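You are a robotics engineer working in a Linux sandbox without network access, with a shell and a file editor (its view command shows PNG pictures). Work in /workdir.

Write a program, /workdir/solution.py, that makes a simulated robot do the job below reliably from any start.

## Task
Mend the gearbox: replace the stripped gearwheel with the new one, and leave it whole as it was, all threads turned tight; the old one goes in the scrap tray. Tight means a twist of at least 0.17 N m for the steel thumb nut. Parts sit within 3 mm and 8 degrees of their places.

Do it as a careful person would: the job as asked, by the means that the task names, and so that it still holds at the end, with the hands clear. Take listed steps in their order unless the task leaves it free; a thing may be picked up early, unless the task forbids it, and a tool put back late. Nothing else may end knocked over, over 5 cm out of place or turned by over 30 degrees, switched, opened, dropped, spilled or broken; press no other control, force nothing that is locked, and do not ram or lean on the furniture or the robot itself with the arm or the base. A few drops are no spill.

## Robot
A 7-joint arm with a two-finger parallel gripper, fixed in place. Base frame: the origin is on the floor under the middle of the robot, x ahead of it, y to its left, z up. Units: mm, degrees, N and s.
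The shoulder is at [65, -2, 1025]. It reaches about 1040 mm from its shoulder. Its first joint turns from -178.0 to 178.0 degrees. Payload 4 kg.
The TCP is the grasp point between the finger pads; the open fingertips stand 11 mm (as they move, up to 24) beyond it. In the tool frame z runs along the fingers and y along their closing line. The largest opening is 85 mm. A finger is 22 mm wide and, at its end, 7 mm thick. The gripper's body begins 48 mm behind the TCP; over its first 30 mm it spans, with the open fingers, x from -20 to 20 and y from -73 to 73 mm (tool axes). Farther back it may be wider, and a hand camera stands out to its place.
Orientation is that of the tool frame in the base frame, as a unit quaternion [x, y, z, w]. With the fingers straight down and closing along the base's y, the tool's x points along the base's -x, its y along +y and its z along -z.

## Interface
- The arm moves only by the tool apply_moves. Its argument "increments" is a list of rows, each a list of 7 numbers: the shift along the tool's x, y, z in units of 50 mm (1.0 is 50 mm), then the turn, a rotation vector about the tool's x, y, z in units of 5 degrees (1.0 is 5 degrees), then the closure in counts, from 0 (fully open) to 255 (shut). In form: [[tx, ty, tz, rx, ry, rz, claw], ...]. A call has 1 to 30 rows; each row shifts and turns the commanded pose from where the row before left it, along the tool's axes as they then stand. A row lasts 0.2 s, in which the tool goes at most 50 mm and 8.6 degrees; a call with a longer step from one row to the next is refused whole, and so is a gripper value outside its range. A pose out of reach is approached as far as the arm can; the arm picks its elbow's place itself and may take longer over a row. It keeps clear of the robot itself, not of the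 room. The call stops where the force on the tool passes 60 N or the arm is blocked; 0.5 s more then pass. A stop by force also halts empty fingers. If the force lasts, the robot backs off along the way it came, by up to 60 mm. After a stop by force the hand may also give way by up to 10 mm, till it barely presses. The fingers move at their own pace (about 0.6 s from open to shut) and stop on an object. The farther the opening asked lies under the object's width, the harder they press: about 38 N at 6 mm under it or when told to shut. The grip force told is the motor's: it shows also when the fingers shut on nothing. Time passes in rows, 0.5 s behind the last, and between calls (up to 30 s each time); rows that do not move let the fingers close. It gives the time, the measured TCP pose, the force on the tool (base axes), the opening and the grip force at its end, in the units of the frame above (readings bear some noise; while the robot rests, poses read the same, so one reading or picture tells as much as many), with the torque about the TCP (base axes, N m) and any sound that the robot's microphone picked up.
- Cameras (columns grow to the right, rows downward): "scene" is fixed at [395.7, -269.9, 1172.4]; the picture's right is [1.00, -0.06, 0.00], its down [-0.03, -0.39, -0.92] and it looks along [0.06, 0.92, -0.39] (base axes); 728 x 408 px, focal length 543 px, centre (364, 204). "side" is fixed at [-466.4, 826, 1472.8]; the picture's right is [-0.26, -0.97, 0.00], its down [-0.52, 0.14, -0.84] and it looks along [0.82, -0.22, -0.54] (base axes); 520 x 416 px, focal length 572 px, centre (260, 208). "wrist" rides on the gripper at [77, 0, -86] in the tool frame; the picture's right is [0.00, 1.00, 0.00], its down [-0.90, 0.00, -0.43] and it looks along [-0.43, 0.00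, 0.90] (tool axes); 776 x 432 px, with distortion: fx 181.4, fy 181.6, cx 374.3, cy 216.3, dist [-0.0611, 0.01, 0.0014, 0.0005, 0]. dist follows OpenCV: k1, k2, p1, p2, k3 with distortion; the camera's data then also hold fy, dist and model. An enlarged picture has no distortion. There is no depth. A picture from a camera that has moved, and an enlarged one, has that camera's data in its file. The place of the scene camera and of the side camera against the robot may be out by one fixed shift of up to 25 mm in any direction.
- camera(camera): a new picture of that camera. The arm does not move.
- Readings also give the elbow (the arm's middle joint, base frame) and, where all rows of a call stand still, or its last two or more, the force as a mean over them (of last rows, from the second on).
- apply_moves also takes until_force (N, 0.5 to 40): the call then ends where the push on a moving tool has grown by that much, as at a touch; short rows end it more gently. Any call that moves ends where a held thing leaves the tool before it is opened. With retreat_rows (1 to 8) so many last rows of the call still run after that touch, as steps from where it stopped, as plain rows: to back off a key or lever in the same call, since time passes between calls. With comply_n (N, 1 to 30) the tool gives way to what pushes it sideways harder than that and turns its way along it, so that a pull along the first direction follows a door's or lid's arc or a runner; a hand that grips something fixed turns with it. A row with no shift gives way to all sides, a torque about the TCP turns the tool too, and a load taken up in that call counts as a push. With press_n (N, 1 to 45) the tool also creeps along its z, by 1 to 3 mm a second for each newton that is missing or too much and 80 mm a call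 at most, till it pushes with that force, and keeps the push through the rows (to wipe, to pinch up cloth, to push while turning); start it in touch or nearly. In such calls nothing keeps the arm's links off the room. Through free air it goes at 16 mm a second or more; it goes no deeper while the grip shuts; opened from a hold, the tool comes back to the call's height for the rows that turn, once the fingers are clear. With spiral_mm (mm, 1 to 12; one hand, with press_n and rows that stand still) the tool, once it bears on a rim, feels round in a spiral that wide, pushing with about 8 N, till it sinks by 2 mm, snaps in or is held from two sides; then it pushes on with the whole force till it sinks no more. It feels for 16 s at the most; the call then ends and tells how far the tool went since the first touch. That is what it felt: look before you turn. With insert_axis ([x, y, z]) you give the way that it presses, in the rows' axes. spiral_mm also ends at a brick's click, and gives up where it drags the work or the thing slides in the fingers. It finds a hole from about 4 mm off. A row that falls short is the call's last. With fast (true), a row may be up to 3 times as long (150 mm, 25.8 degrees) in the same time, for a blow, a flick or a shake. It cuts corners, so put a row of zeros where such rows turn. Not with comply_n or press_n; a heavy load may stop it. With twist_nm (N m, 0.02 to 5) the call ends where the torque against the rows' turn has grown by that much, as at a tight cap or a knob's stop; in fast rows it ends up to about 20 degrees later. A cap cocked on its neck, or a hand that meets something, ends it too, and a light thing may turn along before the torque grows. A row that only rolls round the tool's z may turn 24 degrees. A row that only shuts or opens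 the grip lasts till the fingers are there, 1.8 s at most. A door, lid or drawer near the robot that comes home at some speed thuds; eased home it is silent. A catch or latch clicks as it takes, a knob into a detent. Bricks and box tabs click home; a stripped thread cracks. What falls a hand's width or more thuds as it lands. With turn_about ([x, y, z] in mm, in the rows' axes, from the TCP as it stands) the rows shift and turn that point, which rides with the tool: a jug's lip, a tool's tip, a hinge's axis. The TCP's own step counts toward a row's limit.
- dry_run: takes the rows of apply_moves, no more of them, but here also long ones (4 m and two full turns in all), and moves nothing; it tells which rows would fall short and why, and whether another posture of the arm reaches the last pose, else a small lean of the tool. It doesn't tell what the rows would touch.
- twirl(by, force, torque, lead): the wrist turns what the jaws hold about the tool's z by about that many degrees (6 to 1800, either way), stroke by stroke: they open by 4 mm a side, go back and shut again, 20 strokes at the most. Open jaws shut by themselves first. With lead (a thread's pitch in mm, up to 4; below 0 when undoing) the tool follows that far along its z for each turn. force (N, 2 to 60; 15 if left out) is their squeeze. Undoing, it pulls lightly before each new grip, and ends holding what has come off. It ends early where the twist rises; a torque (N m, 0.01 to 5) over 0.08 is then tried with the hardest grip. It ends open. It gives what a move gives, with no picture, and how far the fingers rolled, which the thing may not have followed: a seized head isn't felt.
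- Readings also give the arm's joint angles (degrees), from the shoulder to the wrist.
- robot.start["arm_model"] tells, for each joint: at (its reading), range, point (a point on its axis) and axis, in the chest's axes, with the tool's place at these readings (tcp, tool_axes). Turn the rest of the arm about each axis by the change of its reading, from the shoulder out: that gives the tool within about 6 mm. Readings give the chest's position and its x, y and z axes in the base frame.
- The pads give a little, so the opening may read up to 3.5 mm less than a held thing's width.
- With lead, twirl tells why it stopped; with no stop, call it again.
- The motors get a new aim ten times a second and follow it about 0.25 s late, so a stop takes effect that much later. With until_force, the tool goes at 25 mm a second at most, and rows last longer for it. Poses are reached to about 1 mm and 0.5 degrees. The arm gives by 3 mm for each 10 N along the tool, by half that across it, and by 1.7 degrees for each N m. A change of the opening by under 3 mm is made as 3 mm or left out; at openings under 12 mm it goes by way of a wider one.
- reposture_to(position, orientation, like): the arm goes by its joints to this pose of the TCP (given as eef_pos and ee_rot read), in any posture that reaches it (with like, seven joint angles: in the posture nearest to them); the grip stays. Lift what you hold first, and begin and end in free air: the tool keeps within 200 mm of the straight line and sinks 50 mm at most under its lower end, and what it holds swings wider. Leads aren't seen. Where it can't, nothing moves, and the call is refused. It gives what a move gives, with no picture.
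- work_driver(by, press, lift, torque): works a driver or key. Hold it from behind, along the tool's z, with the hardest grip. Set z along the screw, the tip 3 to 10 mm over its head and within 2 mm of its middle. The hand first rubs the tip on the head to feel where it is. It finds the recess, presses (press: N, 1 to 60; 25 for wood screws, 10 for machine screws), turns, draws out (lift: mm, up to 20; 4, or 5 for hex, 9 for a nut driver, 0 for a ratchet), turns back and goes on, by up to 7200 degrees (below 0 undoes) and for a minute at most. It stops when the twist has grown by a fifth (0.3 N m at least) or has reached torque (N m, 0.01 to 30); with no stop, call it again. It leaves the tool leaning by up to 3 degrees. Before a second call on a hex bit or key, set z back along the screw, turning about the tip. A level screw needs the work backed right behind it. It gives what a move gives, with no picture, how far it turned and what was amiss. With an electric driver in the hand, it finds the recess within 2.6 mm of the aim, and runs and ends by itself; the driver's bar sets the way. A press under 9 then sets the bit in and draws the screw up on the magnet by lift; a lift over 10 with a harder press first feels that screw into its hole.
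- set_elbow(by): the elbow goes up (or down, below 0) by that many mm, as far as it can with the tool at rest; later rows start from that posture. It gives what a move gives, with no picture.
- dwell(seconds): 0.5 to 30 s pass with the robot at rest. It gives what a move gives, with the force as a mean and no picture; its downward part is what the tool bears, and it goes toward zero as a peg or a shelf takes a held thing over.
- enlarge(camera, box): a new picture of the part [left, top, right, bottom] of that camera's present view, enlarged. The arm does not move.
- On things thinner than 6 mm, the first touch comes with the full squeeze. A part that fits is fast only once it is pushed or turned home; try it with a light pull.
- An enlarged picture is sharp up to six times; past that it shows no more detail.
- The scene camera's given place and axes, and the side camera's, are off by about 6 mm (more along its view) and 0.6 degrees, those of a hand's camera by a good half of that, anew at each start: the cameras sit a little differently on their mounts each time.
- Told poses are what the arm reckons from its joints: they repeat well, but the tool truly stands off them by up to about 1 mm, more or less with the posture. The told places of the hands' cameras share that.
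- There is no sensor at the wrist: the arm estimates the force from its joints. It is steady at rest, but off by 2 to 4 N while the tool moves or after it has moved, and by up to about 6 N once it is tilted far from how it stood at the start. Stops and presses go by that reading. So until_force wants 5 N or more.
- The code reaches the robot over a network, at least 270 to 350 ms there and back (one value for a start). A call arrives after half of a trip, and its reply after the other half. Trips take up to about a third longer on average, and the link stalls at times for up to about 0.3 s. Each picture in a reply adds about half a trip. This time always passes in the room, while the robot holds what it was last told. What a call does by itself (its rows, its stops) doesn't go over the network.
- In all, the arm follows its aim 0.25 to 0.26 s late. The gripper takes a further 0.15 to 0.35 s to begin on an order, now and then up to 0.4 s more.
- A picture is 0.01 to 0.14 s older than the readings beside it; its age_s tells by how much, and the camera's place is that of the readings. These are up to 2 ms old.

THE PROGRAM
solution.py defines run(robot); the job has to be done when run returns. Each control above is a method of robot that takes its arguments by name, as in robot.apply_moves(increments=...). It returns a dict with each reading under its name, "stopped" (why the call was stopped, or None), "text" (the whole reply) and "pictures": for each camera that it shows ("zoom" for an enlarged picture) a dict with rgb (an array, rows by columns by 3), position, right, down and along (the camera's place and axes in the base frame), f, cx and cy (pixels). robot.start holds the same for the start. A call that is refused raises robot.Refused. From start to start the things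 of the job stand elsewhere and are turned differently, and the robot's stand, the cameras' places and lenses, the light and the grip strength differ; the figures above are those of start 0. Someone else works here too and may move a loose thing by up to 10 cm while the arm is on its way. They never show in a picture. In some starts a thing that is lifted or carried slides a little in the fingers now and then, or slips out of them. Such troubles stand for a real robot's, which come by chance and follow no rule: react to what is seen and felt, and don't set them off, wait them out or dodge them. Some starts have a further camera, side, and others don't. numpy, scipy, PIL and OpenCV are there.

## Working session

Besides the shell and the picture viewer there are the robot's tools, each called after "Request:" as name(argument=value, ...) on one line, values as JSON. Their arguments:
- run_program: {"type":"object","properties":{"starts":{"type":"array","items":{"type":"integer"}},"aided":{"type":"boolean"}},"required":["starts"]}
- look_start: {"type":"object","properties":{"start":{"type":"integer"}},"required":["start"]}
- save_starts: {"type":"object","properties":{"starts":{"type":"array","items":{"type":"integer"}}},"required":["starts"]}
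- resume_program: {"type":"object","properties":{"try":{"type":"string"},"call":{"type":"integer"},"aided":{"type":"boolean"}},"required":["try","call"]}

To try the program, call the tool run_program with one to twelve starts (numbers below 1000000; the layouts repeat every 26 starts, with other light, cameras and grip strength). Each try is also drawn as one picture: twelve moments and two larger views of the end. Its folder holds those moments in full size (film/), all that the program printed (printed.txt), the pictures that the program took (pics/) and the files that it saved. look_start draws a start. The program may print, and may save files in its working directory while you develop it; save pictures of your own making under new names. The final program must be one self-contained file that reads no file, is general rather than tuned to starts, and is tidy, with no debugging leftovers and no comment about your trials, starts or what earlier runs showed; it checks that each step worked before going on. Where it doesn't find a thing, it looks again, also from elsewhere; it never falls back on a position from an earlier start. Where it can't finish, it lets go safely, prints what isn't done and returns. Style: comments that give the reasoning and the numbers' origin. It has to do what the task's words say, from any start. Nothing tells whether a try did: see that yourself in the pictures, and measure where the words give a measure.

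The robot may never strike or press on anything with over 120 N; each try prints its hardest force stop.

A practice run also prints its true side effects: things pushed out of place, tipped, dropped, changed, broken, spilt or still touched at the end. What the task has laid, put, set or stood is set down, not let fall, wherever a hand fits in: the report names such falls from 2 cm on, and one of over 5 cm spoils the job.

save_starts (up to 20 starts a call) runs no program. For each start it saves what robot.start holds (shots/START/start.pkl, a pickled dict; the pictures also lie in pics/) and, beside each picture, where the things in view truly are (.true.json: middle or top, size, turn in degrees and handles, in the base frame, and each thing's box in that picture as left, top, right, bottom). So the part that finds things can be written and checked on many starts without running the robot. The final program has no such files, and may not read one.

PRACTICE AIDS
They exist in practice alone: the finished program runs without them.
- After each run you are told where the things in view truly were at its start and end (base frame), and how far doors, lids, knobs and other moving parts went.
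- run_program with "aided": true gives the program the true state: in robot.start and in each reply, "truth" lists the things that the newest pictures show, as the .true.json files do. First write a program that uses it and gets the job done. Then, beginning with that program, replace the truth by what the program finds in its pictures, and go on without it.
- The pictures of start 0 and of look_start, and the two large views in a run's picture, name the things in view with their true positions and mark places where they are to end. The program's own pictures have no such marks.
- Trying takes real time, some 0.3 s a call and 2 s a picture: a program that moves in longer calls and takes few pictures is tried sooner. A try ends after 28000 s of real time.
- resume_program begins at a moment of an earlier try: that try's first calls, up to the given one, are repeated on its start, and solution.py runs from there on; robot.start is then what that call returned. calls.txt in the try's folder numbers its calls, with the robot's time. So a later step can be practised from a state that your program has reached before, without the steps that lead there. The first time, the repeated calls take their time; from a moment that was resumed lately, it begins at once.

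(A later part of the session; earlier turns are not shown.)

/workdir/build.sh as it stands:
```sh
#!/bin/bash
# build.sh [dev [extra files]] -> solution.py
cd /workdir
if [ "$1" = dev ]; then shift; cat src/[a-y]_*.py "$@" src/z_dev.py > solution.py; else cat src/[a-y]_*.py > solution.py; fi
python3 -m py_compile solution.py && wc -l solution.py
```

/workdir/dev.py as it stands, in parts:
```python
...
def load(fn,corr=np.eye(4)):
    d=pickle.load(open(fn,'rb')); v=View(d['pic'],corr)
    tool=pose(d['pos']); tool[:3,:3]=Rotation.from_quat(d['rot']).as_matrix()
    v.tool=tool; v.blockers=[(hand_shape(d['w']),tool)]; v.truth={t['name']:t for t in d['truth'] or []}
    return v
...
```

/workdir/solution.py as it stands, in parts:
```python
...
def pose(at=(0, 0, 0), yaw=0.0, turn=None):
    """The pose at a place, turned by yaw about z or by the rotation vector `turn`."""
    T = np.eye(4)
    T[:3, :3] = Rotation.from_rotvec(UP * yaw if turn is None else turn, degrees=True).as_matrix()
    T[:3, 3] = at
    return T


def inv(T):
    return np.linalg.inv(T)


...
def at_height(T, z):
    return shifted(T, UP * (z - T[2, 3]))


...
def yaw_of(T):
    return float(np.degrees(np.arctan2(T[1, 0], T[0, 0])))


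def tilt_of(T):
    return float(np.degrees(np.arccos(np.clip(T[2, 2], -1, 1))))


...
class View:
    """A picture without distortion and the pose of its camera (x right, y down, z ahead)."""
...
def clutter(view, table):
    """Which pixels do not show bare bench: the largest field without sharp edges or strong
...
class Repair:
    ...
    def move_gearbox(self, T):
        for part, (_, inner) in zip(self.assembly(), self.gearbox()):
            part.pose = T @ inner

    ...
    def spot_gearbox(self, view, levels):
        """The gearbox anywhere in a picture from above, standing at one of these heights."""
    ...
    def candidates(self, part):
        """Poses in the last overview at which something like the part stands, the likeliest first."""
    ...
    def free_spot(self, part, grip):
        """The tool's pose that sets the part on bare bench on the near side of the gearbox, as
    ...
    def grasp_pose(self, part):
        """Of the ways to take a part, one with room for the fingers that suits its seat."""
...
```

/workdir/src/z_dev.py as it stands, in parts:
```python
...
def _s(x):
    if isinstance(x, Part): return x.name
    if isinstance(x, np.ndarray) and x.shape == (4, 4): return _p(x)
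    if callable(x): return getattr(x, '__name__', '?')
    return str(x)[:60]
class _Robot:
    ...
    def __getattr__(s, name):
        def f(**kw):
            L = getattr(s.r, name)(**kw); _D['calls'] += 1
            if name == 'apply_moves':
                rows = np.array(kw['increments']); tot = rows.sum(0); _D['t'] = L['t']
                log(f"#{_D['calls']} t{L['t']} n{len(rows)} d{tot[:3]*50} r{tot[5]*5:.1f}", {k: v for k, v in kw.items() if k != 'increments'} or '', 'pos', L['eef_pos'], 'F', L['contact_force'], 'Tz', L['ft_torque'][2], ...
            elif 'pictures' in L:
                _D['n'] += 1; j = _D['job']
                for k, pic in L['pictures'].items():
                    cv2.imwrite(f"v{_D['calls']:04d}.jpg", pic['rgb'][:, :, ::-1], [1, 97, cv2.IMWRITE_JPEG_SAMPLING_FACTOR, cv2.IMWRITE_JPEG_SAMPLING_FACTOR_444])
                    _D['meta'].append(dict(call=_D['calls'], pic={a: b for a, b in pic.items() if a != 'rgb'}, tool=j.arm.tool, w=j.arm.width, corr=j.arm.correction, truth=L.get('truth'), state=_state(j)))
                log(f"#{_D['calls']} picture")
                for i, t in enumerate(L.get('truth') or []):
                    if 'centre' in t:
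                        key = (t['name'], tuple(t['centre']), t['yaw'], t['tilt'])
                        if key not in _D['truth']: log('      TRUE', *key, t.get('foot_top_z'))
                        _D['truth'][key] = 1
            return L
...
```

```bash
cd /workdir && wc -l src/* solution.py && cat > t5.py <<'E'
import glob,pickle,time,sys
for f in sorted(glob.glob('src/[a-y]_*.py')): exec(compile(open(f).read(),f,'exec'))
np.set_printoptions(precision=2,suppress=True,linewidth=160)
C=pickle.load(open('corr.pkl','rb'))
class R: pass
for s in (0,19,15,22,9,5):
    r=R(); r.start=pickle.load(open(f'shots/{s}/start.pkl','rb'))
    j=Repair(r)
    d=pickle.load(open(f'runs/009_start{s}/z01_overview.pkl','rb')); tr={t['name']:t for t in d['truth']}
    v=View(d['pic']); t=time.time()
    f=j.spot_gearbox(v,770+np.arange(-60,61,12))
    print(s,round(f.score,2),f.pose[:3,3],round(yaw_of(f.pose),1),tr['gear bridge']['centre'],round(time.time()-t,1), j.arm.span,j.arm.hand_length,j.arm.shoulder)
    v=View(d['pic'],C[s]); f=j.spot_gearbox(v,[740]); j.table=740; j.move_gearbox(at_height(f.pose,740))
    j.bench=v,clutter(v,740)
    for p,n in ((j.tray,'scrap tray'),(j.new,'gearwheel')):
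        t=time.time(); c=j.candidates(p); print('   ',[(x[:2,3],round(yaw_of(x))) for x in c],tr[n]['centre'],tr[n]['yaw'],round(time.time()-t,1)); p.pose=c[0]
    o=[]
    for p in j.covers:
        T=j.grasp_pose(p); j.held,j.grip,p.mounted=p,inv(T)@p.pose,False
        S=j.free_spot(p,j.grip); p.pose=S@j.grip; j.held=None
        o.append((p.name[:6],(inv(j.base.pose)@p.pose)[:2,3].round(),round(yaw_of(T))))
    print('   ',o)
    T=j.grasp_pose(j.new); print('    new',T[:3,3],round(yaw_of(T)),180-tilt_of(T))
E
python3 t5.py
```

```text
    91 src/a_head.py
   213 src/b_shapes.py
   247 src/c_vision.py
   150 src/d_arm.py
   495 src/e_job.py
    78 src/z_dev.py
  1274 solution.py
  2548 total
0 0.83 [528.13 471.62 735.81] -44.5 [529.0, 472.0, 790.0] 7.3 727.1536202203066 309.50006462034867 [  59.9    0.  1024.7]
    [(array([347.32, 671.5 ]), 156)] [347.0, 672.0, 754.0] -24.0 1.3
    [(array([631.73, 232.84]), 29)] [631.0, 233.0, 750.0] -46.0 2.5
    [('crank ', array([ -42., -106.]), -45), ('thumb ', array([-150.,  -12.]), 150), ('thumb ', array([162.,   0.]), 150), ('bridge', array([   4., -158.]), 135), ('spacer', array([  4., -94.]), 150), ('output', array([ 52., -94.]), 150)]
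    new [631.73 232.84 774.65] 29 0.0
19 0.88 [568.55 440.57 746.  ] -45.3 [564.0, 437.0, 790.0] 4.1 727.1625673922 309.502390943915 [  60.1    0.2 1024.7]
    [(array([333.21, 560.08]), 167)] [332.0, 560.0, 754.0] -14.0 1.1
    [(array([750.82, 252.96]), 162)] [751.0, 251.0, 750.0] 87.0 1.7
    [('crank ', array([ -42., -108.]), -45), ('thumb ', array([-150.,  -12.]), -150), ('thumb ', array([150., -18.]), -180), ('bridge', array([ 100., -102.]), 135), ('spacer', array([-88., -94.]), -165), ('output', array([  42., -166.]), -165)]
    new [747.31 254.13 776.08] 162 9.000000000000057
15 0.86 [461.46 542.44 739.97] -45.1 [458.0, 543.0, 790.0] 4.1 727.1692938222885 309.50066235793423 [  59.9    0.1 1024.7]
    [(array([244.62, 734.45]), 127)] [245.0, 736.0, 754.0] -53.0 1.2
    [(array([625.98, 371.28]), 65)] [626.0, 370.0, 750.0] 140.0 2.9
    [('crank ', array([ -42., -108.]), -45), ('thumb ', array([-150.,  -12.]), 150), ('thumb ', array([162.,   0.]), 150), ('bridge', array([  98., -104.]), 135), ('spacer', array([-88., -94.]), 150), ('output', array([  42., -168.]), 135)]
    new [625.98 371.28 774.65] 65 0.0
22 0.91 [392.19 473.43 742.1 ] -45.2 [387.0, 472.0, 790.0] 7.9 727.1146557460133 309.50012924068363 [  60.    -0.1 1024.8]
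    [(array([141.63, 611.23]), 160)] [141.0, 611.0, 754.0] -20.0 1.2
    [(array([634.02, 257.18]), 53)] [634.0, 256.0, 750.0] 158.0 3.1
    [('crank ', array([ -42., -108.]), -45), ('thumb ', array([-160.,    0.]), -180), ('thumb ', array([162.,   0.]), 150), ('bridge', array([ 100., -100.]), 135), ('spacer', array([-86., -94.]), 165), ('output', array([  42., -164.]), 150)]
    new [634.02 257.18 774.65] 53 0.0
9 0.86 [460.33 328.51 742.1 ] -45.3 [458.0, 331.0, 790.0] 4.1 727.1983729315932 309.5001453957655 [  59.8    0.1 1025. ]
    [(array([270.86, 533.25]), 123)] [271.0, 535.0, 754.0] -57.0 2.2
    [(array([547.49, 157.46]), 164)] [548.0, 158.0, 750.0] 89.0 4.2
    [('crank ', array([ -42., -108.]), -45), ('thumb ', array([-150.,  -10.]), -150), ('thumb ', array([104., -96.]), 180), ('bridge', array([   2., -160.]), 135), ('spacer', array([  2., -94.]), -165), ('output', array([ 50., -94.]), -165)]
    new [547.49 157.46 774.65] 164 0.0
5 0.86 [530.6  399.87 741.25] -45.2 [529.0, 402.0, 790.0] 4.0 727.2275655118872 309.50006462034867 [  60.1    0.2 1024.8]
    [(array([313.56, 562.45]), 157)] [312.0, 564.0, 754.0] -23.0 1.2
    [(array([529.29, 223.98]), 99)] [528.0, 226.0, 750.0] -155.0 4.0
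    [('crank ', array([ -42., -108.]), -45), ('thumb ', array([-160.,    0.]), -150), ('thumb ', array([152., -12.]), -180), ('bridge', array([ -86., -160.]), 135), ('spacer', array([  4., -94.]), -165), ('output', array([ 52., -94.]), -165)]
    new [529.29 223.98 774.65] 99 0.0
```

Request:
run_program(starts=[0,1,2,3,4,5,6,7,8,9,15,19], aided=true)

```text
start 0: the program ran to its end; ended at 72 s after 29 calls; force stops 0; side effects: none; picture: runs/010_start0/film.png
truly, at the start (base frame, mm): drive pinion middle [499.0, 502.0, 778.0], turned -45.0 degrees; gearwheel middle [631.0, 233.0, 750.0], turned -46.0 degrees; output gear middle [559.0, 442.0, 778.0], turned -45.0 degrees; gear bridge middle [529.0, 472.0, 790.0], turned -45.0 degrees; crank wheel middle [499.0, 502.0, 812.0], turned -45.0 degrees; steel thumb nut middle [462.0, 540.0, 796.0], turned -45.0 degrees; steel thumb nut middle [596.0, 405.0, 796.0], turned -45.0 degrees; stripped gearwheel middle [530.0, 474.0, 762.0], turned -45.0 degrees; scrap top [347.0, 672.0, 744.0], turned -24.0 degrees; scrap tray middle [347.0, 672.0, 754.0], turned -24.0 degrees; roller cheek middle [125.0, 748.0, 750.0], turned -32.0 degrees
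truly, at the end (base frame, mm): drive pinion middle [499.0, 502.0, 778.0], turned -45.0 degrees; gearwheel middle [631.0, 233.0, 750.0], turned -46.0 degrees; output gear middle [559.0, 442.0, 778.0], turned -45.0 degrees; gear bridge middle [529.0, 472.0, 790.0], turned -45.0 degrees; crank wheel middle [499.0, 502.0, 812.0], turned -45.0 degrees; steel thumb nut middle [462.0, 540.0, 796.0], turned -45.0 degrees; steel thumb nut middle [596.0, 405.0, 796.0], turned -45.0 degrees; stripped gearwheel middle [530.0, 474.0, 762.0], turned -45.0 degrees; scrap top [347.0, 672.0, 744.0], turned -24.0 degrees; scrap tray middle [347.0, 672.0, 754.0], turned -24.0 degrees; roller cheek middle [125.0, 748.0, 750.0], turned -32.0 degrees; gearbox base middle [529.0, 472.0, 769.0], turned -45.0 degrees; gearbox leaflet middle [695.0, 758.0, 873.0], turned -63.0 degrees; yellow t-shirt middle [356.0, 1029.0, 775.0], its own corners (two of the hem, then the upper outer ends) [[331.0, 969.0, 741.0], [333.0, 1039.0, 741.0], [438.0, 1096.0, 741.0], [400.0, 1019.0, 741.0]], the middle of its top edge [382.0, 1025.0, 817.0], 17% lying open
n + 4))
  File "solution.py", line 696, in look
    reply = self.robot.enlarge(camera="wrist", box=[int(x) for x in (*low, *high)])
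  File "solution.py", line 1232, in f
    key = (t['name'], tuple(t['centre']), t['yaw'], t['tilt'])
                                          ~^^^^^^^
KeyError: 'yaw'

start 1: the program ran to its end; ended at 70 s after 29 calls; force stops 0; side effects: none; picture: runs/010_start1/film.png
truly, at the start (base frame, mm): drive pinion middle [428.0, 502.0, 778.0], turned -45.0 degrees; gearwheel middle [542.0, 208.0, 750.0], turned 142.0 degrees; output gear middle [488.0, 442.0, 778.0], turned -45.0 degrees; gear bridge middle [458.0, 472.0, 790.0], turned -45.0 degrees; crank wheel middle [428.0, 502.0, 812.0], turned -45.0 degrees; steel thumb nut middle [391.0, 540.0, 796.0], turned -45.0 degrees; steel thumb nut middle [525.0, 405.0, 796.0], turned -45.0 degrees; stripped gearwheel middle [460.0, 474.0, 762.0], turned -45.0 degrees; scrap top [296.0, 634.0, 744.0], turned -71.0 degrees; gearbox base middle [458.0, 472.0, 769.0], turned -45.0 degrees
truly, at the end (base frame, mm): drive pinion middle [428.0, 502.0, 778.0], turned -45.0 degrees; gearwheel middle [542.0, 208.0, 750.0], turned 142.0 degrees; output gear middle [488.0, 442.0, 778.0], turned -45.0 degrees; gear bridge middle [458.0, 472.0, 790.0], turned -45.0 degrees; crank wheel middle [428.0, 502.0, 812.0], turned -45.0 degrees; steel thumb nut middle [391.0, 540.0, 796.0], turned -45.0 degrees; steel thumb nut middle [525.0, 405.0, 796.0], turned -45.0 degrees; stripped gearwheel middle [460.0, 474.0, 762.0], turned -45.0 degrees; scrap top [296.0, 634.0, 744.0], turned -71.0 degrees; scrap tray middle [296.0, 634.0, 754.0], turned -71.0 degrees; gearbox base middle [458.0, 472.0, 769.0], turned -45.0 degrees; roller cheek middle [55.0, 748.0, 750.0], turned -32.0 degrees; gearbox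 leaflet middle [597.0, 685.0, 873.0], turned -53.0 degrees; yellow t-shirt middle [285.0, 1029.0, 775.0], its own corners (two of the hem, then the upper outer ends) [[260.0, 969.0, 741.0], [262.0, 1039.0, 741.0], [367.0, 1096.0, 741.0], [330.0, 1019.0, 741.0]], the middle of its top edge [311.0, 1025.0, 817.0], 17% lying open
n + 4))
  File "solution.py", line 696, in look
    reply = self.robot.enlarge(camera="wrist", box=[int(x) for x in (*low, *high)])
  File "solution.py", line 1232, in f
    key = (t['name'], tuple(t['centre']), t['yaw'], t['tilt'])
                                          ~^^^^^^^
KeyError: 'yaw'

start 2: the program ran to its end; ended at 70 s after 29 calls; force stops 0; side effects: none; picture: runs/010_start2/film.png
truly, at the start (base frame, mm): drive pinion middle [534.0, 467.0, 778.0], turned -45.0 degrees; gearwheel middle [677.0, 273.0, 750.0], turned 40.0 degrees; output gear middle [594.0, 407.0, 778.0], turned -45.0 degrees; gear bridge middle [564.0, 437.0, 790.0], turned -45.0 degrees; crank wheel middle [534.0, 467.0, 812.0], turned -45.0 degrees; steel thumb nut middle [497.0, 504.0, 796.0], turned -45.0 degrees; steel thumb nut middle [631.0, 370.0, 796.0], turned -45.0 degrees; stripped gearwheel middle [566.0, 439.0, 762.0], turned -45.0 degrees; scrap top [421.0, 599.0, 744.0], turned -45.0 degrees; roller cheek middle [161.0, 713.0, 750.0], turned -32.0 degrees
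truly, at the end (base frame, mm): drive pinion middle [534.0, 467.0, 778.0], turned -45.0 degrees; gearwheel middle [677.0, 273.0, 750.0], turned 40.0 degrees; output gear middle [594.0, 407.0, 778.0], turned -45.0 degrees; gear bridge middle [564.0, 437.0, 790.0], turned -45.0 degrees; crank wheel middle [534.0, 467.0, 812.0], turned -45.0 degrees; steel thumb nut middle [497.0, 504.0, 796.0], turned -45.0 degrees; steel thumb nut middle [631.0, 370.0, 796.0], turned -45.0 degrees; stripped gearwheel middle [566.0, 439.0, 762.0], turned -45.0 degrees; scrap top [421.0, 599.0, 744.0], turned -45.0 degrees; scrap tray middle [421.0, 599.0, 754.0], turned -45.0 degrees; gearbox base middle [564.0, 437.0, 769.0], turned -45.0 degrees; gearbox leaflet middle [705.0, 658.0, 873.0], turned -41.0 degrees; roller cheek middle [161.0, 713.0, 750.0], turned -32.0 degrees; yellow t-shirt middle [391.0, 994.0, 775.0], its own corners (two of the hem, then the upper outer ends) [[366.0, 934.0, 741.0], [368.0, 1003.0, 741.0], [473.0, 1061.0, 741.0], [436.0, 983.0, 741.0]], the middle of its top edge [417.0, 990.0, 817.0], 17% lying open
n + 4))
  File "solution.py", line 696, in look
    reply = self.robot.enlarge(camera="wrist", box=[int(x) for x in (*low, *high)])
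  File "solution.py", line 1232, in f
    key = (t['name'], tuple(t['centre']), t['yaw'], t['tilt'])
                                          ~^^^^^^^
KeyError: 'yaw'

start 3: the program ran to its end; ended at 67 s after 29 calls; force stops 0; side effects: none; picture: runs/010_start3/film.png
truly, at the start (base frame, mm): drive pinion middle [464.0, 538.0, 778.0], turned -45.0 degrees; gearwheel middle [581.0, 334.0, 750.0], turned -145.0 degrees; output gear middle [524.0, 478.0, 778.0], turned -45.0 degrees; gear bridge middle [494.0, 508.0, 790.0], turned -45.0 degrees; crank wheel middle [464.0, 538.0, 812.0], turned -45.0 degrees; steel thumb nut middle [426.0, 575.0, 796.0], turned -45.0 degrees; steel thumb nut middle [561.0, 441.0, 796.0], turned -45.0 degrees; stripped gearwheel middle [495.0, 509.0, 762.0], turned -45.0 degrees; scrap top [282.0, 659.0, 744.0], turned -61.0 degrees; scrap tray middle [282.0, 659.0, 754.0], turned -61.0 degrees; roller cheek middle [90.0, 783.0, 750.0], turned -32.0 degrees; gearbox base middle [494.0, 508.0, 769.0], turned -45.0 degrees
truly, at the end (base frame, mm): drive pinion middle [464.0, 538.0, 778.0], turned -45.0 degrees; gearwheel middle [581.0, 334.0, 750.0], turned -145.0 degrees; output gear middle [524.0, 478.0, 778.0], turned -45.0 degrees; gear bridge middle [494.0, 508.0, 790.0], turned -45.0 degrees; crank wheel middle [464.0, 538.0, 812.0], turned -45.0 degrees; steel thumb nut middle [426.0, 575.0, 796.0], turned -45.0 degrees; steel thumb nut middle [561.0, 441.0, 796.0], turned -45.0 degrees; stripped gearwheel middle [495.0, 509.0, 762.0], turned -45.0 degrees; scrap top [282.0, 659.0, 744.0], turned -61.0 degrees; scrap tray middle [282.0, 659.0, 754.0], turned -61.0 degrees; roller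 cheek middle [90.0, 783.0, 750.0], turned -32.0 degrees; gearbox base middle [494.0, 508.0, 769.0], turned -45.0 degrees; gearbox leaflet middle [690.0, 728.0, 873.0], turned -53.0 degrees; yellow t-shirt middle [320.0, 1065.0, 775.0], its own corners (two of the hem, then the upper outer ends) [[295.0, 1005.0, 741.0], [298.0, 1074.0, 741.0], [403.0, 1132.0, 741.0], [365.0, 1054.0, 741.0]], the middle of its top edge [347.0, 1061.0, 817.0], 17% lying open
n + 4))
  File "solution.py", line 696, in look
    reply = self.robot.enlarge(camera="wrist", box=[int(x) for x in (*low, *high)])
  File "solution.py", line 1232, in f
    key = (t['name'], tuple(t['centre']), t['yaw'], t['tilt'])
                                          ~^^^^^^^
KeyError: 'yaw'

start 4: the program ran to its end; ended at 73 s after 29 calls; force stops 0; side effects: none; picture: runs/010_start4/film.png
truly, at the start (base frame, mm): drive pinion middle [464.0, 467.0, 778.0], turned -45.0 degrees; gearwheel middle [681.0, 280.0, 750.0], turned -21.0 degrees; shaft spacer middle [494.0, 437.0, 778.0], turned -45.0 degrees; output gear middle [524.0, 407.0, 778.0], turned -45.0 degrees; gear bridge middle [494.0, 437.0, 790.0], turned -45.0 degrees; crank wheel middle [464.0, 467.0, 812.0], turned -45.0 degrees; steel thumb nut middle [426.0, 504.0, 796.0], turned -45.0 degrees; steel thumb nut middle [561.0, 370.0, 796.0], turned -45.0 degrees; stripped gearwheel middle [495.0, 439.0, 762.0], turned -45.0 degrees; scrap top [275.0, 625.0, 744.0], turned -30.0 degrees
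truly, at the end (base frame, mm): drive pinion middle [464.0, 467.0, 778.0], turned -45.0 degrees; gearwheel middle [681.0, 280.0, 750.0], turned -21.0 degrees; shaft spacer middle [494.0, 437.0, 778.0], turned -45.0 degrees; output gear middle [524.0, 407.0, 778.0], turned -45.0 degrees; gear bridge middle [494.0, 437.0, 790.0], turned -45.0 degrees; crank wheel middle [464.0, 467.0, 812.0], turned -45.0 degrees; steel thumb nut middle [426.0, 504.0, 796.0], turned -45.0 degrees; steel thumb nut middle [561.0, 370.0, 796.0], turned -45.0 degrees; stripped gearwheel middle [495.0, 439.0, 762.0], turned -45.0 degrees; scrap top [275.0, 625.0, 744.0], turned -30.0 degrees; scrap tray middle [275.0, 625.0, 754.0], turned -30.0 degrees; roller cheek middle [90.0, 713.0, 750.0], turned -32.0 degrees; gearbox base middle [494.0, 437.0, 769.0], turned -45.0 degrees; yellow t-shirt middle [320.0, 994.0, 775.0], its own corners (two of the hem, then the upper outer ends) [[295.0, 934.0, 741.0], [298.0, 1003.0, 741.0], [403.0, 1061.0, 741.0], [365.0, 983.0, 741.0]], the middle of its top edge [347.0, 990.0, 817.0], 17% lying open; gearbox leaflet middle [676.0, 595.0, 873.0], turned -61.0 degrees
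n + 4))
  File "solution.py", line 696, in look
    reply = self.robot.enlarge(camera="wrist", box=[int(x) for x in (*low, *high)])
  File "solution.py", line 1232, in f
    key = (t['name'], tuple(t['centre']), t['yaw'], t['tilt'])
                                          ~^^^^^^^
KeyError: 'yaw'

start 5: the program ran to its end; ended at 74 s after 29 calls; force stops 0; side effects: none; picture: runs/010_start5/film.png
truly, at the start (base frame, mm): drive pinion middle [499.0, 432.0, 778.0], turned -45.0 degrees; gearwheel middle [528.0, 226.0, 750.0], turned -155.0 degrees; output gear middle [559.0, 372.0, 778.0], turned -45.0 degrees; gear bridge middle [529.0, 402.0, 790.0], turned -45.0 degrees; crank wheel middle [499.0, 432.0, 812.0], turned -45.0 degrees; steel thumb nut middle [462.0, 469.0, 796.0], turned -45.0 degrees; steel thumb nut middle [596.0, 334.0, 796.0], turned -45.0 degrees; stripped gearwheel middle [530.0, 403.0, 762.0], turned -45.0 degrees; scrap top [312.0, 564.0, 744.0], turned -23.0 degrees; gearbox base middle [529.0, 402.0, 769.0], turned -45.0 degrees
truly, at the end (base frame, mm): drive pinion middle [499.0, 432.0, 778.0], turned -45.0 degrees; gearwheel middle [528.0, 226.0, 750.0], turned -155.0 degrees; output gear middle [559.0, 372.0, 778.0], turned -45.0 degrees; gear bridge middle [529.0, 402.0, 790.0], turned -45.0 degrees; crank wheel middle [499.0, 432.0, 812.0], turned -45.0 degrees; steel thumb nut middle [462.0, 469.0, 796.0], turned -45.0 degrees; steel thumb nut middle [596.0, 334.0, 796.0], turned -45.0 degrees; stripped gearwheel middle [530.0, 403.0, 762.0], turned -45.0 degrees; scrap top [312.0, 564.0, 744.0], turned -23.0 degrees; scrap tray middle [312.0, 564.0, 754.0], turned -23.0 degrees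; roller cheek middle [125.0, 677.0, 750.0], turned -32.0 degrees; gearbox base middle [529.0, 402.0, 769.0], turned -45.0 degrees; yellow t-shirt middle [356.0, 959.0, 775.0], its own corners (two of the hem, then the upper outer ends) [[331.0, 899.0, 741.0], [333.0, 968.0, 741.0], [438.0, 1025.0, 741.0], [400.0, 948.0, 741.0]], the middle of its top edge [382.0, 954.0, 817.0], 17% lying open; gearbox leaflet middle [728.0, 694.0, 873.0], turned -54.0 degrees
n + 4))
  File "solution.py", line 696, in look
    reply = self.robot.enlarge(camera="wrist", box=[int(x) for x in (*low, *high)])
  File "solution.py", line 1232, in f
    key = (t['name'], tuple(t['centre']), t['yaw'], t['tilt'])
                                          ~^^^^^^^
KeyError: 'yaw'

start 6: the program ran to its end; ended at 84 s after 33 calls; force stops 0; side effects: none; picture: runs/010_start6/film.png
truly, at the start (base frame, mm): drive pinion middle [428.0, 502.0, 778.0], turned -45.0 degrees; gearwheel middle [534.0, 226.0, 750.0], turned 43.0 degrees; shaft spacer middle [458.0, 472.0, 778.0], turned -45.0 degrees; output gear middle [488.0, 442.0, 778.0], turned -45.0 degrees; gear bridge middle [458.0, 472.0, 790.0], turned -45.0 degrees; crank wheel middle [428.0, 502.0, 812.0], turned -45.0 degrees; steel thumb nut middle [391.0, 540.0, 796.0], turned -45.0 degrees; steel thumb nut middle [525.0, 405.0, 796.0], turned -45.0 degrees; stripped gearwheel middle [460.0, 474.0, 762.0], turned -45.0 degrees; scrap top [234.0, 743.0, 744.0], turned -46.0 degrees; gearbox base middle [458.0, 472.0, 769.0], turned -45.0 degrees
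truly, at the end (base frame, mm): drive pinion middle [428.0, 502.0, 778.0], turned -45.0 degrees; gearwheel middle [534.0, 226.0, 750.0], turned 43.0 degrees; shaft spacer middle [458.0, 472.0, 778.0], turned -45.0 degrees; output gear middle [488.0, 442.0, 778.0], turned -45.0 degrees; gear bridge middle [458.0, 472.0, 790.0], turned -45.0 degrees; crank wheel middle [428.0, 502.0, 812.0], turned -45.0 degrees; steel thumb nut middle [391.0, 540.0, 796.0], turned -45.0 degrees; steel thumb nut middle [525.0, 405.0, 796.0], turned -45.0 degrees; stripped gearwheel middle [460.0, 474.0, 762.0], turned -45.0 degrees; scrap top [234.0, 743.0, 744.0], turned -46.0 degrees; scrap tray middle [234.0, 743.0, 754.0], turned -46.0 degrees; roller cheek middle [55.0, 748.0, 750.0], turned -32.0 degrees; gearbox base middle [458.0, 472.0, 769.0], turned -45.0 degrees; yellow t-shirt middle [285.0, 1029.0, 775.0], its own corners (two of the hem, then the upper outer ends) [[260.0, 969.0, 741.0], [262.0, 1039.0, 741.0], [367.0, 1096.0, 741.0], [330.0, 1019.0, 741.0]], the middle of its top edge [311.0, 1025.0, 817.0], 17% lying open
n + 4))
  File "solution.py", line 696, in look
    reply = self.robot.enlarge(camera="wrist", box=[int(x) for x in (*low, *high)])
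  File "solution.py", line 1232, in f
    key = (t['name'], tuple(t['centre']), t['yaw'], t['tilt'])
                                          ~^^^^^^^
KeyError: 'yaw'

start 7: the program ran to its end; ended at 71 s after 29 calls; force stops 0; side effects: none; picture: runs/010_start7/film.png
truly, at the start (base frame, mm): drive pinion middle [499.0, 432.0, 778.0], turned -45.0 degrees; gearwheel middle [531.0, 228.0, 750.0], turned -173.0 degrees; output gear middle [559.0, 372.0, 778.0], turned -45.0 degrees; gear bridge middle [529.0, 402.0, 790.0], turned -45.0 degrees; crank wheel middle [499.0, 432.0, 812.0], turned -45.0 degrees; steel thumb nut middle [462.0, 469.0, 796.0], turned -45.0 degrees; steel thumb nut middle [596.0, 334.0, 796.0], turned -45.0 degrees; stripped gearwheel middle [530.0, 403.0, 762.0], turned -45.0 degrees; scrap top [322.0, 589.0, 744.0], turned -28.0 degrees
truly, at the end (base frame, mm): drive pinion middle [499.0, 432.0, 778.0], turned -45.0 degrees; gearwheel middle [531.0, 228.0, 750.0], turned -173.0 degrees; output gear middle [559.0, 372.0, 778.0], turned -45.0 degrees; gear bridge middle [529.0, 402.0, 790.0], turned -45.0 degrees; crank wheel middle [499.0, 432.0, 812.0], turned -45.0 degrees; steel thumb nut middle [462.0, 469.0, 796.0], turned -45.0 degrees; steel thumb nut middle [596.0, 334.0, 796.0], turned -45.0 degrees; stripped gearwheel middle [530.0, 403.0, 762.0], turned -45.0 degrees; scrap top [322.0, 589.0, 744.0], turned -28.0 degrees; scrap tray middle [322.0, 589.0, 754.0], turned -28.0 degrees; roller cheek middle [125.0, 677.0, 750.0], turned -32.0 degrees; gearbox base middle [529.0, 402.0, 769.0], turned -45.0 degrees; yellow t-shirt middle [356.0, 959.0, 775.0], its own corners (two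 of the hem, then the upper outer ends) [[331.0, 899.0, 741.0], [333.0, 968.0, 741.0], [438.0, 1025.0, 741.0], [400.0, 948.0, 741.0]], the middle of its top edge [382.0, 954.0, 817.0], 17% lying open; gearbox leaflet middle [756.0, 642.0, 873.0], turned -55.0 degrees
n + 4))
  File "solution.py", line 696, in look
    reply = self.robot.enlarge(camera="wrist", box=[int(x) for x in (*low, *high)])
  File "solution.py", line 1232, in f
    key = (t['name'], tuple(t['centre']), t['yaw'], t['tilt'])
                                          ~^^^^^^^
KeyError: 'yaw'

start 8: the program ran to its end; ended at 74 s after 29 calls; force stops 0; side effects: none; picture: runs/010_start8/film.png
truly, at the start (base frame, mm): drive pinion middle [464.0, 396.0, 778.0], turned -45.0 degrees; gearwheel middle [646.0, 127.0, 750.0], turned -133.0 degrees; output gear middle [524.0, 336.0, 778.0], turned -45.0 degrees; gear bridge middle [494.0, 366.0, 790.0], turned -45.0 degrees; crank wheel middle [464.0, 396.0, 812.0], turned -45.0 degrees; steel thumb nut middle [426.0, 433.0, 796.0], turned -45.0 degrees; steel thumb nut middle [561.0, 299.0, 796.0], turned -45.0 degrees; stripped gearwheel middle [495.0, 368.0, 762.0], turned -45.0 degrees; scrap top [285.0, 522.0, 744.0], turned -71.0 degrees
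truly, at the end (base frame, mm): drive pinion middle [464.0, 396.0, 778.0], turned -45.0 degrees; gearwheel middle [646.0, 127.0, 750.0], turned -133.0 degrees; output gear middle [524.0, 336.0, 778.0], turned -45.0 degrees; gear bridge middle [494.0, 366.0, 790.0], turned -45.0 degrees; crank wheel middle [464.0, 396.0, 812.0], turned -45.0 degrees; steel thumb nut middle [426.0, 433.0, 796.0], turned -45.0 degrees; steel thumb nut middle [561.0, 299.0, 796.0], turned -45.0 degrees; stripped gearwheel middle [495.0, 368.0, 762.0], turned -45.0 degrees; scrap top [285.0, 522.0, 744.0], turned -71.0 degrees; scrap tray middle [285.0, 522.0, 754.0], turned -71.0 degrees; roller cheek middle [90.0, 642.0, 750.0], turned -32.0 degrees; gearbox base middle [494.0, 366.0, 769.0], turned -45.0 degrees; yellow t-shirt middle [320.0, 923.0, 775.0], its own corners (two of the hem, then the upper outer ends) [[295.0, 863.0, 741.0], [298.0, 932.0, 741.0], [403.0, 990.0, 741.0], [365.0, 913.0, 741.0]], the middle of its top edge [347.0, 919.0, 817.0], 17% lying open; gearbox leaflet middle [706.0, 538.0, 873.0], turned -30.0 degrees
n + 4))
  File "solution.py", line 696, in look
    reply = self.robot.enlarge(camera="wrist", box=[int(x) for x in (*low, *high)])
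  File "solution.py", line 1232, in f
    key = (t['name'], tuple(t['centre']), t['yaw'], t['tilt'])
                                          ~^^^^^^^
KeyError: 'yaw'

start 9: the program ran to its end; ended at 73 s after 29 calls; force stops 0; side effects: none; picture: runs/010_start9/film.png
truly, at the start (base frame, mm): drive pinion middle [428.0, 361.0, 778.0], turned -45.0 degrees; gearwheel middle [548.0, 158.0, 750.0], turned 89.0 degrees; output gear middle [488.0, 301.0, 778.0], turned -45.0 degrees; gear bridge middle [458.0, 331.0, 790.0], turned -45.0 degrees; crank wheel middle [428.0, 361.0, 812.0], turned -45.0 degrees; steel thumb nut middle [391.0, 398.0, 796.0], turned -45.0 degrees; steel thumb nut middle [525.0, 264.0, 796.0], turned -45.0 degrees; stripped gearwheel middle [460.0, 332.0, 762.0], turned -45.0 degrees; scrap top [271.0, 535.0, 744.0], turned -57.0 degrees; gearbox base middle [458.0, 331.0, 769.0], turned -45.0 degrees
truly, at the end (base frame, mm): drive pinion middle [428.0, 361.0, 778.0], turned -45.0 degrees; gearwheel middle [548.0, 158.0, 750.0], turned 89.0 degrees; output gear middle [488.0, 301.0, 778.0], turned -45.0 degrees; gear bridge middle [458.0, 331.0, 790.0], turned -45.0 degrees; crank wheel middle [428.0, 361.0, 812.0], turned -45.0 degrees; steel thumb nut middle [391.0, 398.0, 796.0], turned -45.0 degrees; steel thumb nut middle [525.0, 264.0, 796.0], turned -45.0 degrees; stripped gearwheel middle [460.0, 332.0, 762.0], turned -45.0 degrees; scrap top [271.0, 535.0, 744.0], turned -57.0 degrees; scrap tray middle [271.0, 535.0, 754.0], turned -57.0 degrees; roller cheek middle [55.0, 607.0, 750.0], turned -32.0 degrees; gearbox base middle [458.0, 331.0, 769.0], turned -45.0 degrees; gearbox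 leaflet middle [645.0, 484.0, 873.0], turned -35.0 degrees; yellow t-shirt middle [285.0, 888.0, 775.0], its own corners (two of the hem, then the upper outer ends) [[260.0, 828.0, 741.0], [262.0, 897.0, 741.0], [367.0, 955.0, 741.0], [330.0, 877.0, 741.0]], the middle of its top edge [311.0, 884.0, 817.0], 17% lying open
n + 4))
  File "solution.py", line 696, in look
    reply = self.robot.enlarge(camera="wrist", box=[int(x) for x in (*low, *high)])
  File "solution.py", line 1232, in f
    key = (t['name'], tuple(t['centre']), t['yaw'], t['tilt'])
                                          ~^^^^^^^
KeyError: 'yaw'

start 15: the program ran to its end; ended at 71 s after 29 calls; force stops 0; side effects: none; picture: runs/010_start15/film.png
truly, at the start (base frame, mm): drive pinion middle [428.0, 573.0, 778.0], turned -45.0 degrees; gearwheel middle [626.0, 370.0, 750.0], turned 140.0 degrees; shaft spacer middle [458.0, 543.0, 778.0], turned -45.0 degrees; output gear middle [488.0, 513.0, 778.0], turned -45.0 degrees; gear bridge middle [458.0, 543.0, 790.0], turned -45.0 degrees; crank wheel middle [428.0, 573.0, 812.0], turned -45.0 degrees; steel thumb nut middle [391.0, 610.0, 796.0], turned -45.0 degrees; steel thumb nut middle [525.0, 476.0, 796.0], turned -45.0 degrees; stripped gearwheel middle [460.0, 545.0, 762.0], turned -45.0 degrees; scrap top [245.0, 736.0, 744.0], turned -53.0 degrees
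truly, at the end (base frame, mm): drive pinion middle [428.0, 573.0, 778.0], turned -45.0 degrees; gearwheel middle [626.0, 370.0, 750.0], turned 140.0 degrees; shaft spacer middle [458.0, 543.0, 778.0], turned -45.0 degrees; output gear middle [488.0, 513.0, 778.0], turned -45.0 degrees; gear bridge middle [458.0, 543.0, 790.0], turned -45.0 degrees; crank wheel middle [428.0, 573.0, 812.0], turned -45.0 degrees; steel thumb nut middle [391.0, 610.0, 796.0], turned -45.0 degrees; steel thumb nut middle [525.0, 476.0, 796.0], turned -45.0 degrees; stripped gearwheel middle [460.0, 545.0, 762.0], turned -45.0 degrees; scrap top [245.0, 736.0, 744.0], turned -53.0 degrees; scrap tray middle [245.0, 736.0, 754.0], turned -53.0 degrees; roller cheek middle [55.0, 819.0, 750.0], turned -32.0 degrees; gearbox base middle [458.0, 543.0, 769.0], turned -45.0 degrees; yellow t-shirt middle [285.0, 1100.0, 775.0], its own corners (two of the hem, then the upper outer ends) [[260.0, 1040.0, 741.0], [262.0, 1109.0, 741.0], [367.0, 1167.0, 741.0], [330.0, 1089.0, 741.0]], the middle of its top edge [311.0, 1096.0, 817.0], 17% lying open; gearbox leaflet middle [672.0, 740.0, 873.0], turned -44.0 degrees
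n + 4))
  File "solution.py", line 696, in look
    reply = self.robot.enlarge(camera="wrist", box=[int(x) for x in (*low, *high)])
  File "solution.py", line 1232, in f
    key = (t['name'], tuple(t['centre']), t['yaw'], t['tilt'])
                                          ~^^^^^^^
KeyError: 'yaw'

start 19: the program ran to its end; ended at 77 s after 29 calls; force stops 0; side effects: none; picture: runs/010_start19/film.png
truly, at the start (base frame, mm): drive pinion middle [534.0, 467.0, 778.0], turned -45.0 degrees; gearwheel middle [751.0, 251.0, 750.0], turned 87.0 degrees; output gear middle [594.0, 407.0, 778.0], turned -45.0 degrees; gear bridge middle [564.0, 437.0, 790.0], turned -45.0 degrees; crank wheel middle [534.0, 467.0, 812.0], turned -45.0 degrees; steel thumb nut middle [497.0, 504.0, 796.0], turned -45.0 degrees; steel thumb nut middle [631.0, 370.0, 796.0], turned -45.0 degrees; stripped gearwheel middle [566.0, 439.0, 762.0], turned -45.0 degrees; scrap top [332.0, 560.0, 744.0], turned -14.0 degrees
truly, at the end (base frame, mm): drive pinion middle [534.0, 467.0, 778.0], turned -45.0 degrees; gearwheel middle [751.0, 251.0, 750.0], turned 87.0 degrees; output gear middle [594.0, 407.0, 778.0], turned -45.0 degrees; gear bridge middle [564.0, 437.0, 790.0], turned -45.0 degrees; crank wheel middle [534.0, 467.0, 812.0], turned -45.0 degrees; steel thumb nut middle [497.0, 504.0, 796.0], turned -45.0 degrees; steel thumb nut middle [631.0, 370.0, 796.0], turned -45.0 degrees; stripped gearwheel middle [566.0, 439.0, 762.0], turned -45.0 degrees; scrap top [332.0, 560.0, 744.0], turned -14.0 degrees; scrap tray middle [332.0, 560.0, 754.0], turned -14.0 degrees; roller cheek middle [161.0, 713.0, 750.0], turned -32.0 degrees; gearbox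 base middle [564.0, 437.0, 769.0], turned -45.0 degrees; gearbox leaflet middle [754.0, 633.0, 873.0], turned -65.0 degrees; yellow t-shirt middle [391.0, 994.0, 775.0], its own corners (two of the hem, then the upper outer ends) [[366.0, 934.0, 741.0], [368.0, 1003.0, 741.0], [473.0, 1061.0, 741.0], [436.0, 983.0, 741.0]], the middle of its top edge [417.0, 990.0, 817.0], 17% lying open
n + 4))
  File "solution.py", line 696, in look
    reply = self.robot.enlarge(camera="wrist", box=[int(x) for x in (*low, *high)])
  File "solution.py", line 1232, in f
    key = (t['name'], tuple(t['centre']), t['yaw'], t['tilt'])
                                          ~^^^^^^^
KeyError: 'yaw'
```

```bash
cd /workdir && sed -i "s/if 'centre' in t:/if 'centre' in t and 'yaw' in t and 'tilt' in t:/" src/z_dev.py; grep -v TRUE runs/010_start0/log.txt | cut -c1-170 | sed -n 1,22p; grep -h "< cal" runs/010_start*/log.txt | cut -c1-110; grep -v TRUE runs/010_start6/log.txt | grep -A30 "> find scrap" | cut -c1-150 | head -24
```

```text
> find_gearbox [rt 0]
  #1 t4.3 n17 d[-110.58  212.39   28.62] r135.4  pos [482.6, 417.7, 1000.7] F [-0.6, -0.1, 0.2] Tz 0.06 w 85.3 0.0 j7 11.2 
  #2 picture
  = search 0.87 n2028 [528.48 471.47 735.94] y-44.57 t0.0 cpu4.6
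  = refine 0.87 n1991 [528.48 471.46 735.93] y-44.57 t0.0 cpu0.1
> calibrate [rt 13]
  > survey [rt 13]
    #3 t11.3 n3 d[-59.65  -4.35   5.45] r-0.8  pos [436.7, 379.2, 996.1] F [-1.1, 1.1, 0.1] Tz 0.02 w 85.3 0.0 j7 12.6 
    #4 picture
  #5 t13.8 n1 d[0. 0. 0.] r0.0  pos [437.0, 378.7, 996.0] F [-0.9, 1.2, 0.1] Tz 0.04 w 24.3 0.0 j7 12.7 
  > free_spot spacer [ 0. -0. 24.] y-0.00 t180.0 box[ -45.62 -706.74 -711.93] y44.6 [rt 22]
  < free_spot [463.91 405.92 759.93] y135.43 t180.0 box[  0. -92.  24.] y-180.0
  #6 t16.9 n11 d[ 25.88  22.42 131.  ] r-90.0  pos [463.9, 405.5, 864.8] F [-1.2, 0.2, 1.1] Tz -0.03 w 24.3 0.1 j7 93.8 
  #7 t21.1 n17 d[-0.  0. 83.] r-0.0 {'until_force': 10} pos [463.9, 405.6, 781.3] F [-1.8, -0.7, -0.2] Tz 0.07 w 24.3 0.1 j7 94.4 
  #8 t25.3 n29 d[-0.  0. 42.] r0.0 {'until_force': 6} pos [463.9, 405.6, 763.9] F [-1.3, 1.0, 0.6] Tz 0.03 w 24.3 0.1 j7 94.4 stopped in row 17: the force on the tool cha
  #9 t26.4 n1 d[-0.   0.  -2.5] r0.0  pos [464.0, 405.7, 766.1] F [-1.8, 0.7, -1.3] Tz 0.03 w 24.3 0.2 j7 94.3 
  #10 t29.3 n11 d[-0.  0.  5.] r0.0 {'until_force': 5} pos [463.9, 405.5, 763.8] F [-2.1, 0.3, 0.2] Tz -0.05 w 24.3 0.0 j7 94.3 stopped in row 10: the force on the tool c
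  #11 t31.6 n7 d[  -0.    0. -105.] r0.0  pos [463.7, 405.9, 869.3] F [-0.6, 1.0, -1.1] Tz -0.05 w 24.3 0.1 j7 92.8 
  #12 t38.2 n29 d[ 30.43 -14.85   0.  ] r240.3  pos [520.5, 463.8, 868.6] F [0.1, -0.6, 1.4] Tz -0.09 w 84.8 0.0 j7 -129.0 
  #13 picture
  = search 0.81 n1766 [528.56 473.78 735.32] y-44.45 t0.5 box[-1.57  1.71 -4.48] y0.1 cpu0.6
  = refine 0.81 n1768 [528.56 473.78 735.32] y-44.45 t0.5 box[-1.57  1.71 -4.48] y0.1 cpu0.1
< cal [ 0.8   0.34 -4.66] [-0.1  -0.37  0.34] table 739.8 [529.16 472.45 739.8 ] y-45.03 t0.0 box[-0.  0.  0.]
< cal [2.66 3.   8.96] [-0.17 -0.15 -0.02] table 739.7 [458.61 471.8  739.7 ] y-44.90 t0.0 box[-0.  0.  0.] y0
< cal [-1.11  2.12  1.85] [ 0.12 -0.25 -0.43] table 739.4 [457.49 543.86 739.4 ] y-44.91 t0.0 box[0. 0. 0.] y0
< cal [0.2  0.06 6.24] [-0.37  0.02 -0.25] table 739.4 [564.78 437.63 739.4 ] y-45.08 t0.0 box[0. 0. 0.] y-0.0
< cal [ 3.98 -1.02  3.89] [ 0.27 -0.26 -0.18] table 740.0 [565.25 436.32 740.  ] y-45.01 t0.0 box[0. 0. 0.] y0
< cal [-1.13  1.22 -7.85] [-0.18  0.37  0.17] table 740.1 [493.26 508.43 740.1 ] y-45.05 t0.0 box[-0.  0.  0.]
< cal [ 0.51  3.87 -3.15] [0.17 0.33 0.16] table 740.2 [492.76 435.93 740.2 ] y-44.86 t0.0 box[-0.  0.  0.] y0
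< cal [-0.22  0.51  1.65] [ 0.06 -0.07 -0.04] table 739.8 [529.44 399.94 739.8 ] y-45.18 t0.0 box[0. 0. 0.] y0
< cal [2.79 1.41 5.81] [-0.04  0.12 -0.3 ] table 740.6 [457.9 471.9 740.6] y-45.05 t0.0 box[0. 0. 0.] y0.0
< cal [4.87 2.27 0.82] [ 0.35 -0.11  0.37] table 740.1 [528.08 401.15 740.1 ] y-45.02 t0.0 box[0. 0. 0.] y0.0
< cal [ 1.31 -0.67  2.59] [ 0.52  0.06 -0.34] table 740.1 [494.72 365.91 740.1 ] y-45.05 t0.0 box[-0. -0.  0.]
< cal [-3.78 -0.79  1.39] [-0.2   0.19 -0.26] table 740.0 [457.31 330.6  740.  ] y-45.01 t0.0 box[0. 0. 0.] y-
> find scrap tray [rt 89]
  > survey [429.59 443.64 740.6 ] [rt 89]
    #26 t69.6 n6 d[ -79.03  -55.45 -131.  ] r-24.9  pos [366.1, 379.6, 1000.1] F [0.6, -0.2, -2.3] Tz -0.14 w 85.1 0.1 j7 -1.6 
    #27 picture
  > candidates scrap tray [rt 93]
    = search 0.30 n134 [239.81 705.02 740.6 ] y43.73 t0.0 box[-319.07   10.37    0.  ] y88.8 cpu0.8
  < candidates []
  > survey [585.03 287.95 740.6 ] [rt 94]
    #28 t73.4 n8 d[ -0. 220.   0.] r0.0  pos [521.1, 223.5, 999.7] F [0.6, 0.2, -3.1] Tz -0.05 w 85.1 0.0 j7 25.4 
    #29 picture
  > candidates scrap tray [rt 98]
  < candidates []
  > survey [274.16 599.33 740.6 ] [rt 98]
    #30 t77.7 n15 d[  -0. -440.    0.] r0.0  pos [211.5, 536.1, 1000.2] F [0.8, -1.3, -2.2] Tz -0.02 w 85.1 0.1 j7 -25.8 
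    #31 picture
  > candidates scrap tray [rt 103]
    = search 0.78 n264 [234.44 742.62 740.6 ] y133.80 t0.0 box[-349.46   33.13    0.  ] y178.8 cpu1.1
    = search 0.19 n264 [ 49.91 714.2  740.6 ] y148.49 t0.0 box[-459.73 -117.54    0.  ] y-166.5 cpu1.1
  < candidates [array([[ -0.69,  -0.72,   0.  , 234.44],
       [  0.72,  -
  #32 t83.7 n11 d[138.55   0.28 131.  ] r-90.0  pos [224.1, 688.8, 869.1] F [0.6, -0.2, -1.1] Tz 0.01 w 85.1 0.1 j7 56.5 
  > sight_loose scrap tray [234.44 742.62 740.6 ] y133.80 t0.0 box[-349.46   33.13    0.  ] y178.8 12 [rt 110]
    #33 picture
    !! KeyError 'yaw'
```

```bash
cd /workdir && sed -i 's/    if callable(x): return/    if isinstance(x, list): return f"{len(x)} items"\n    if callable(x): return/' src/z_dev.py && ./build.sh dev
```

```text
1275 solution.py
```

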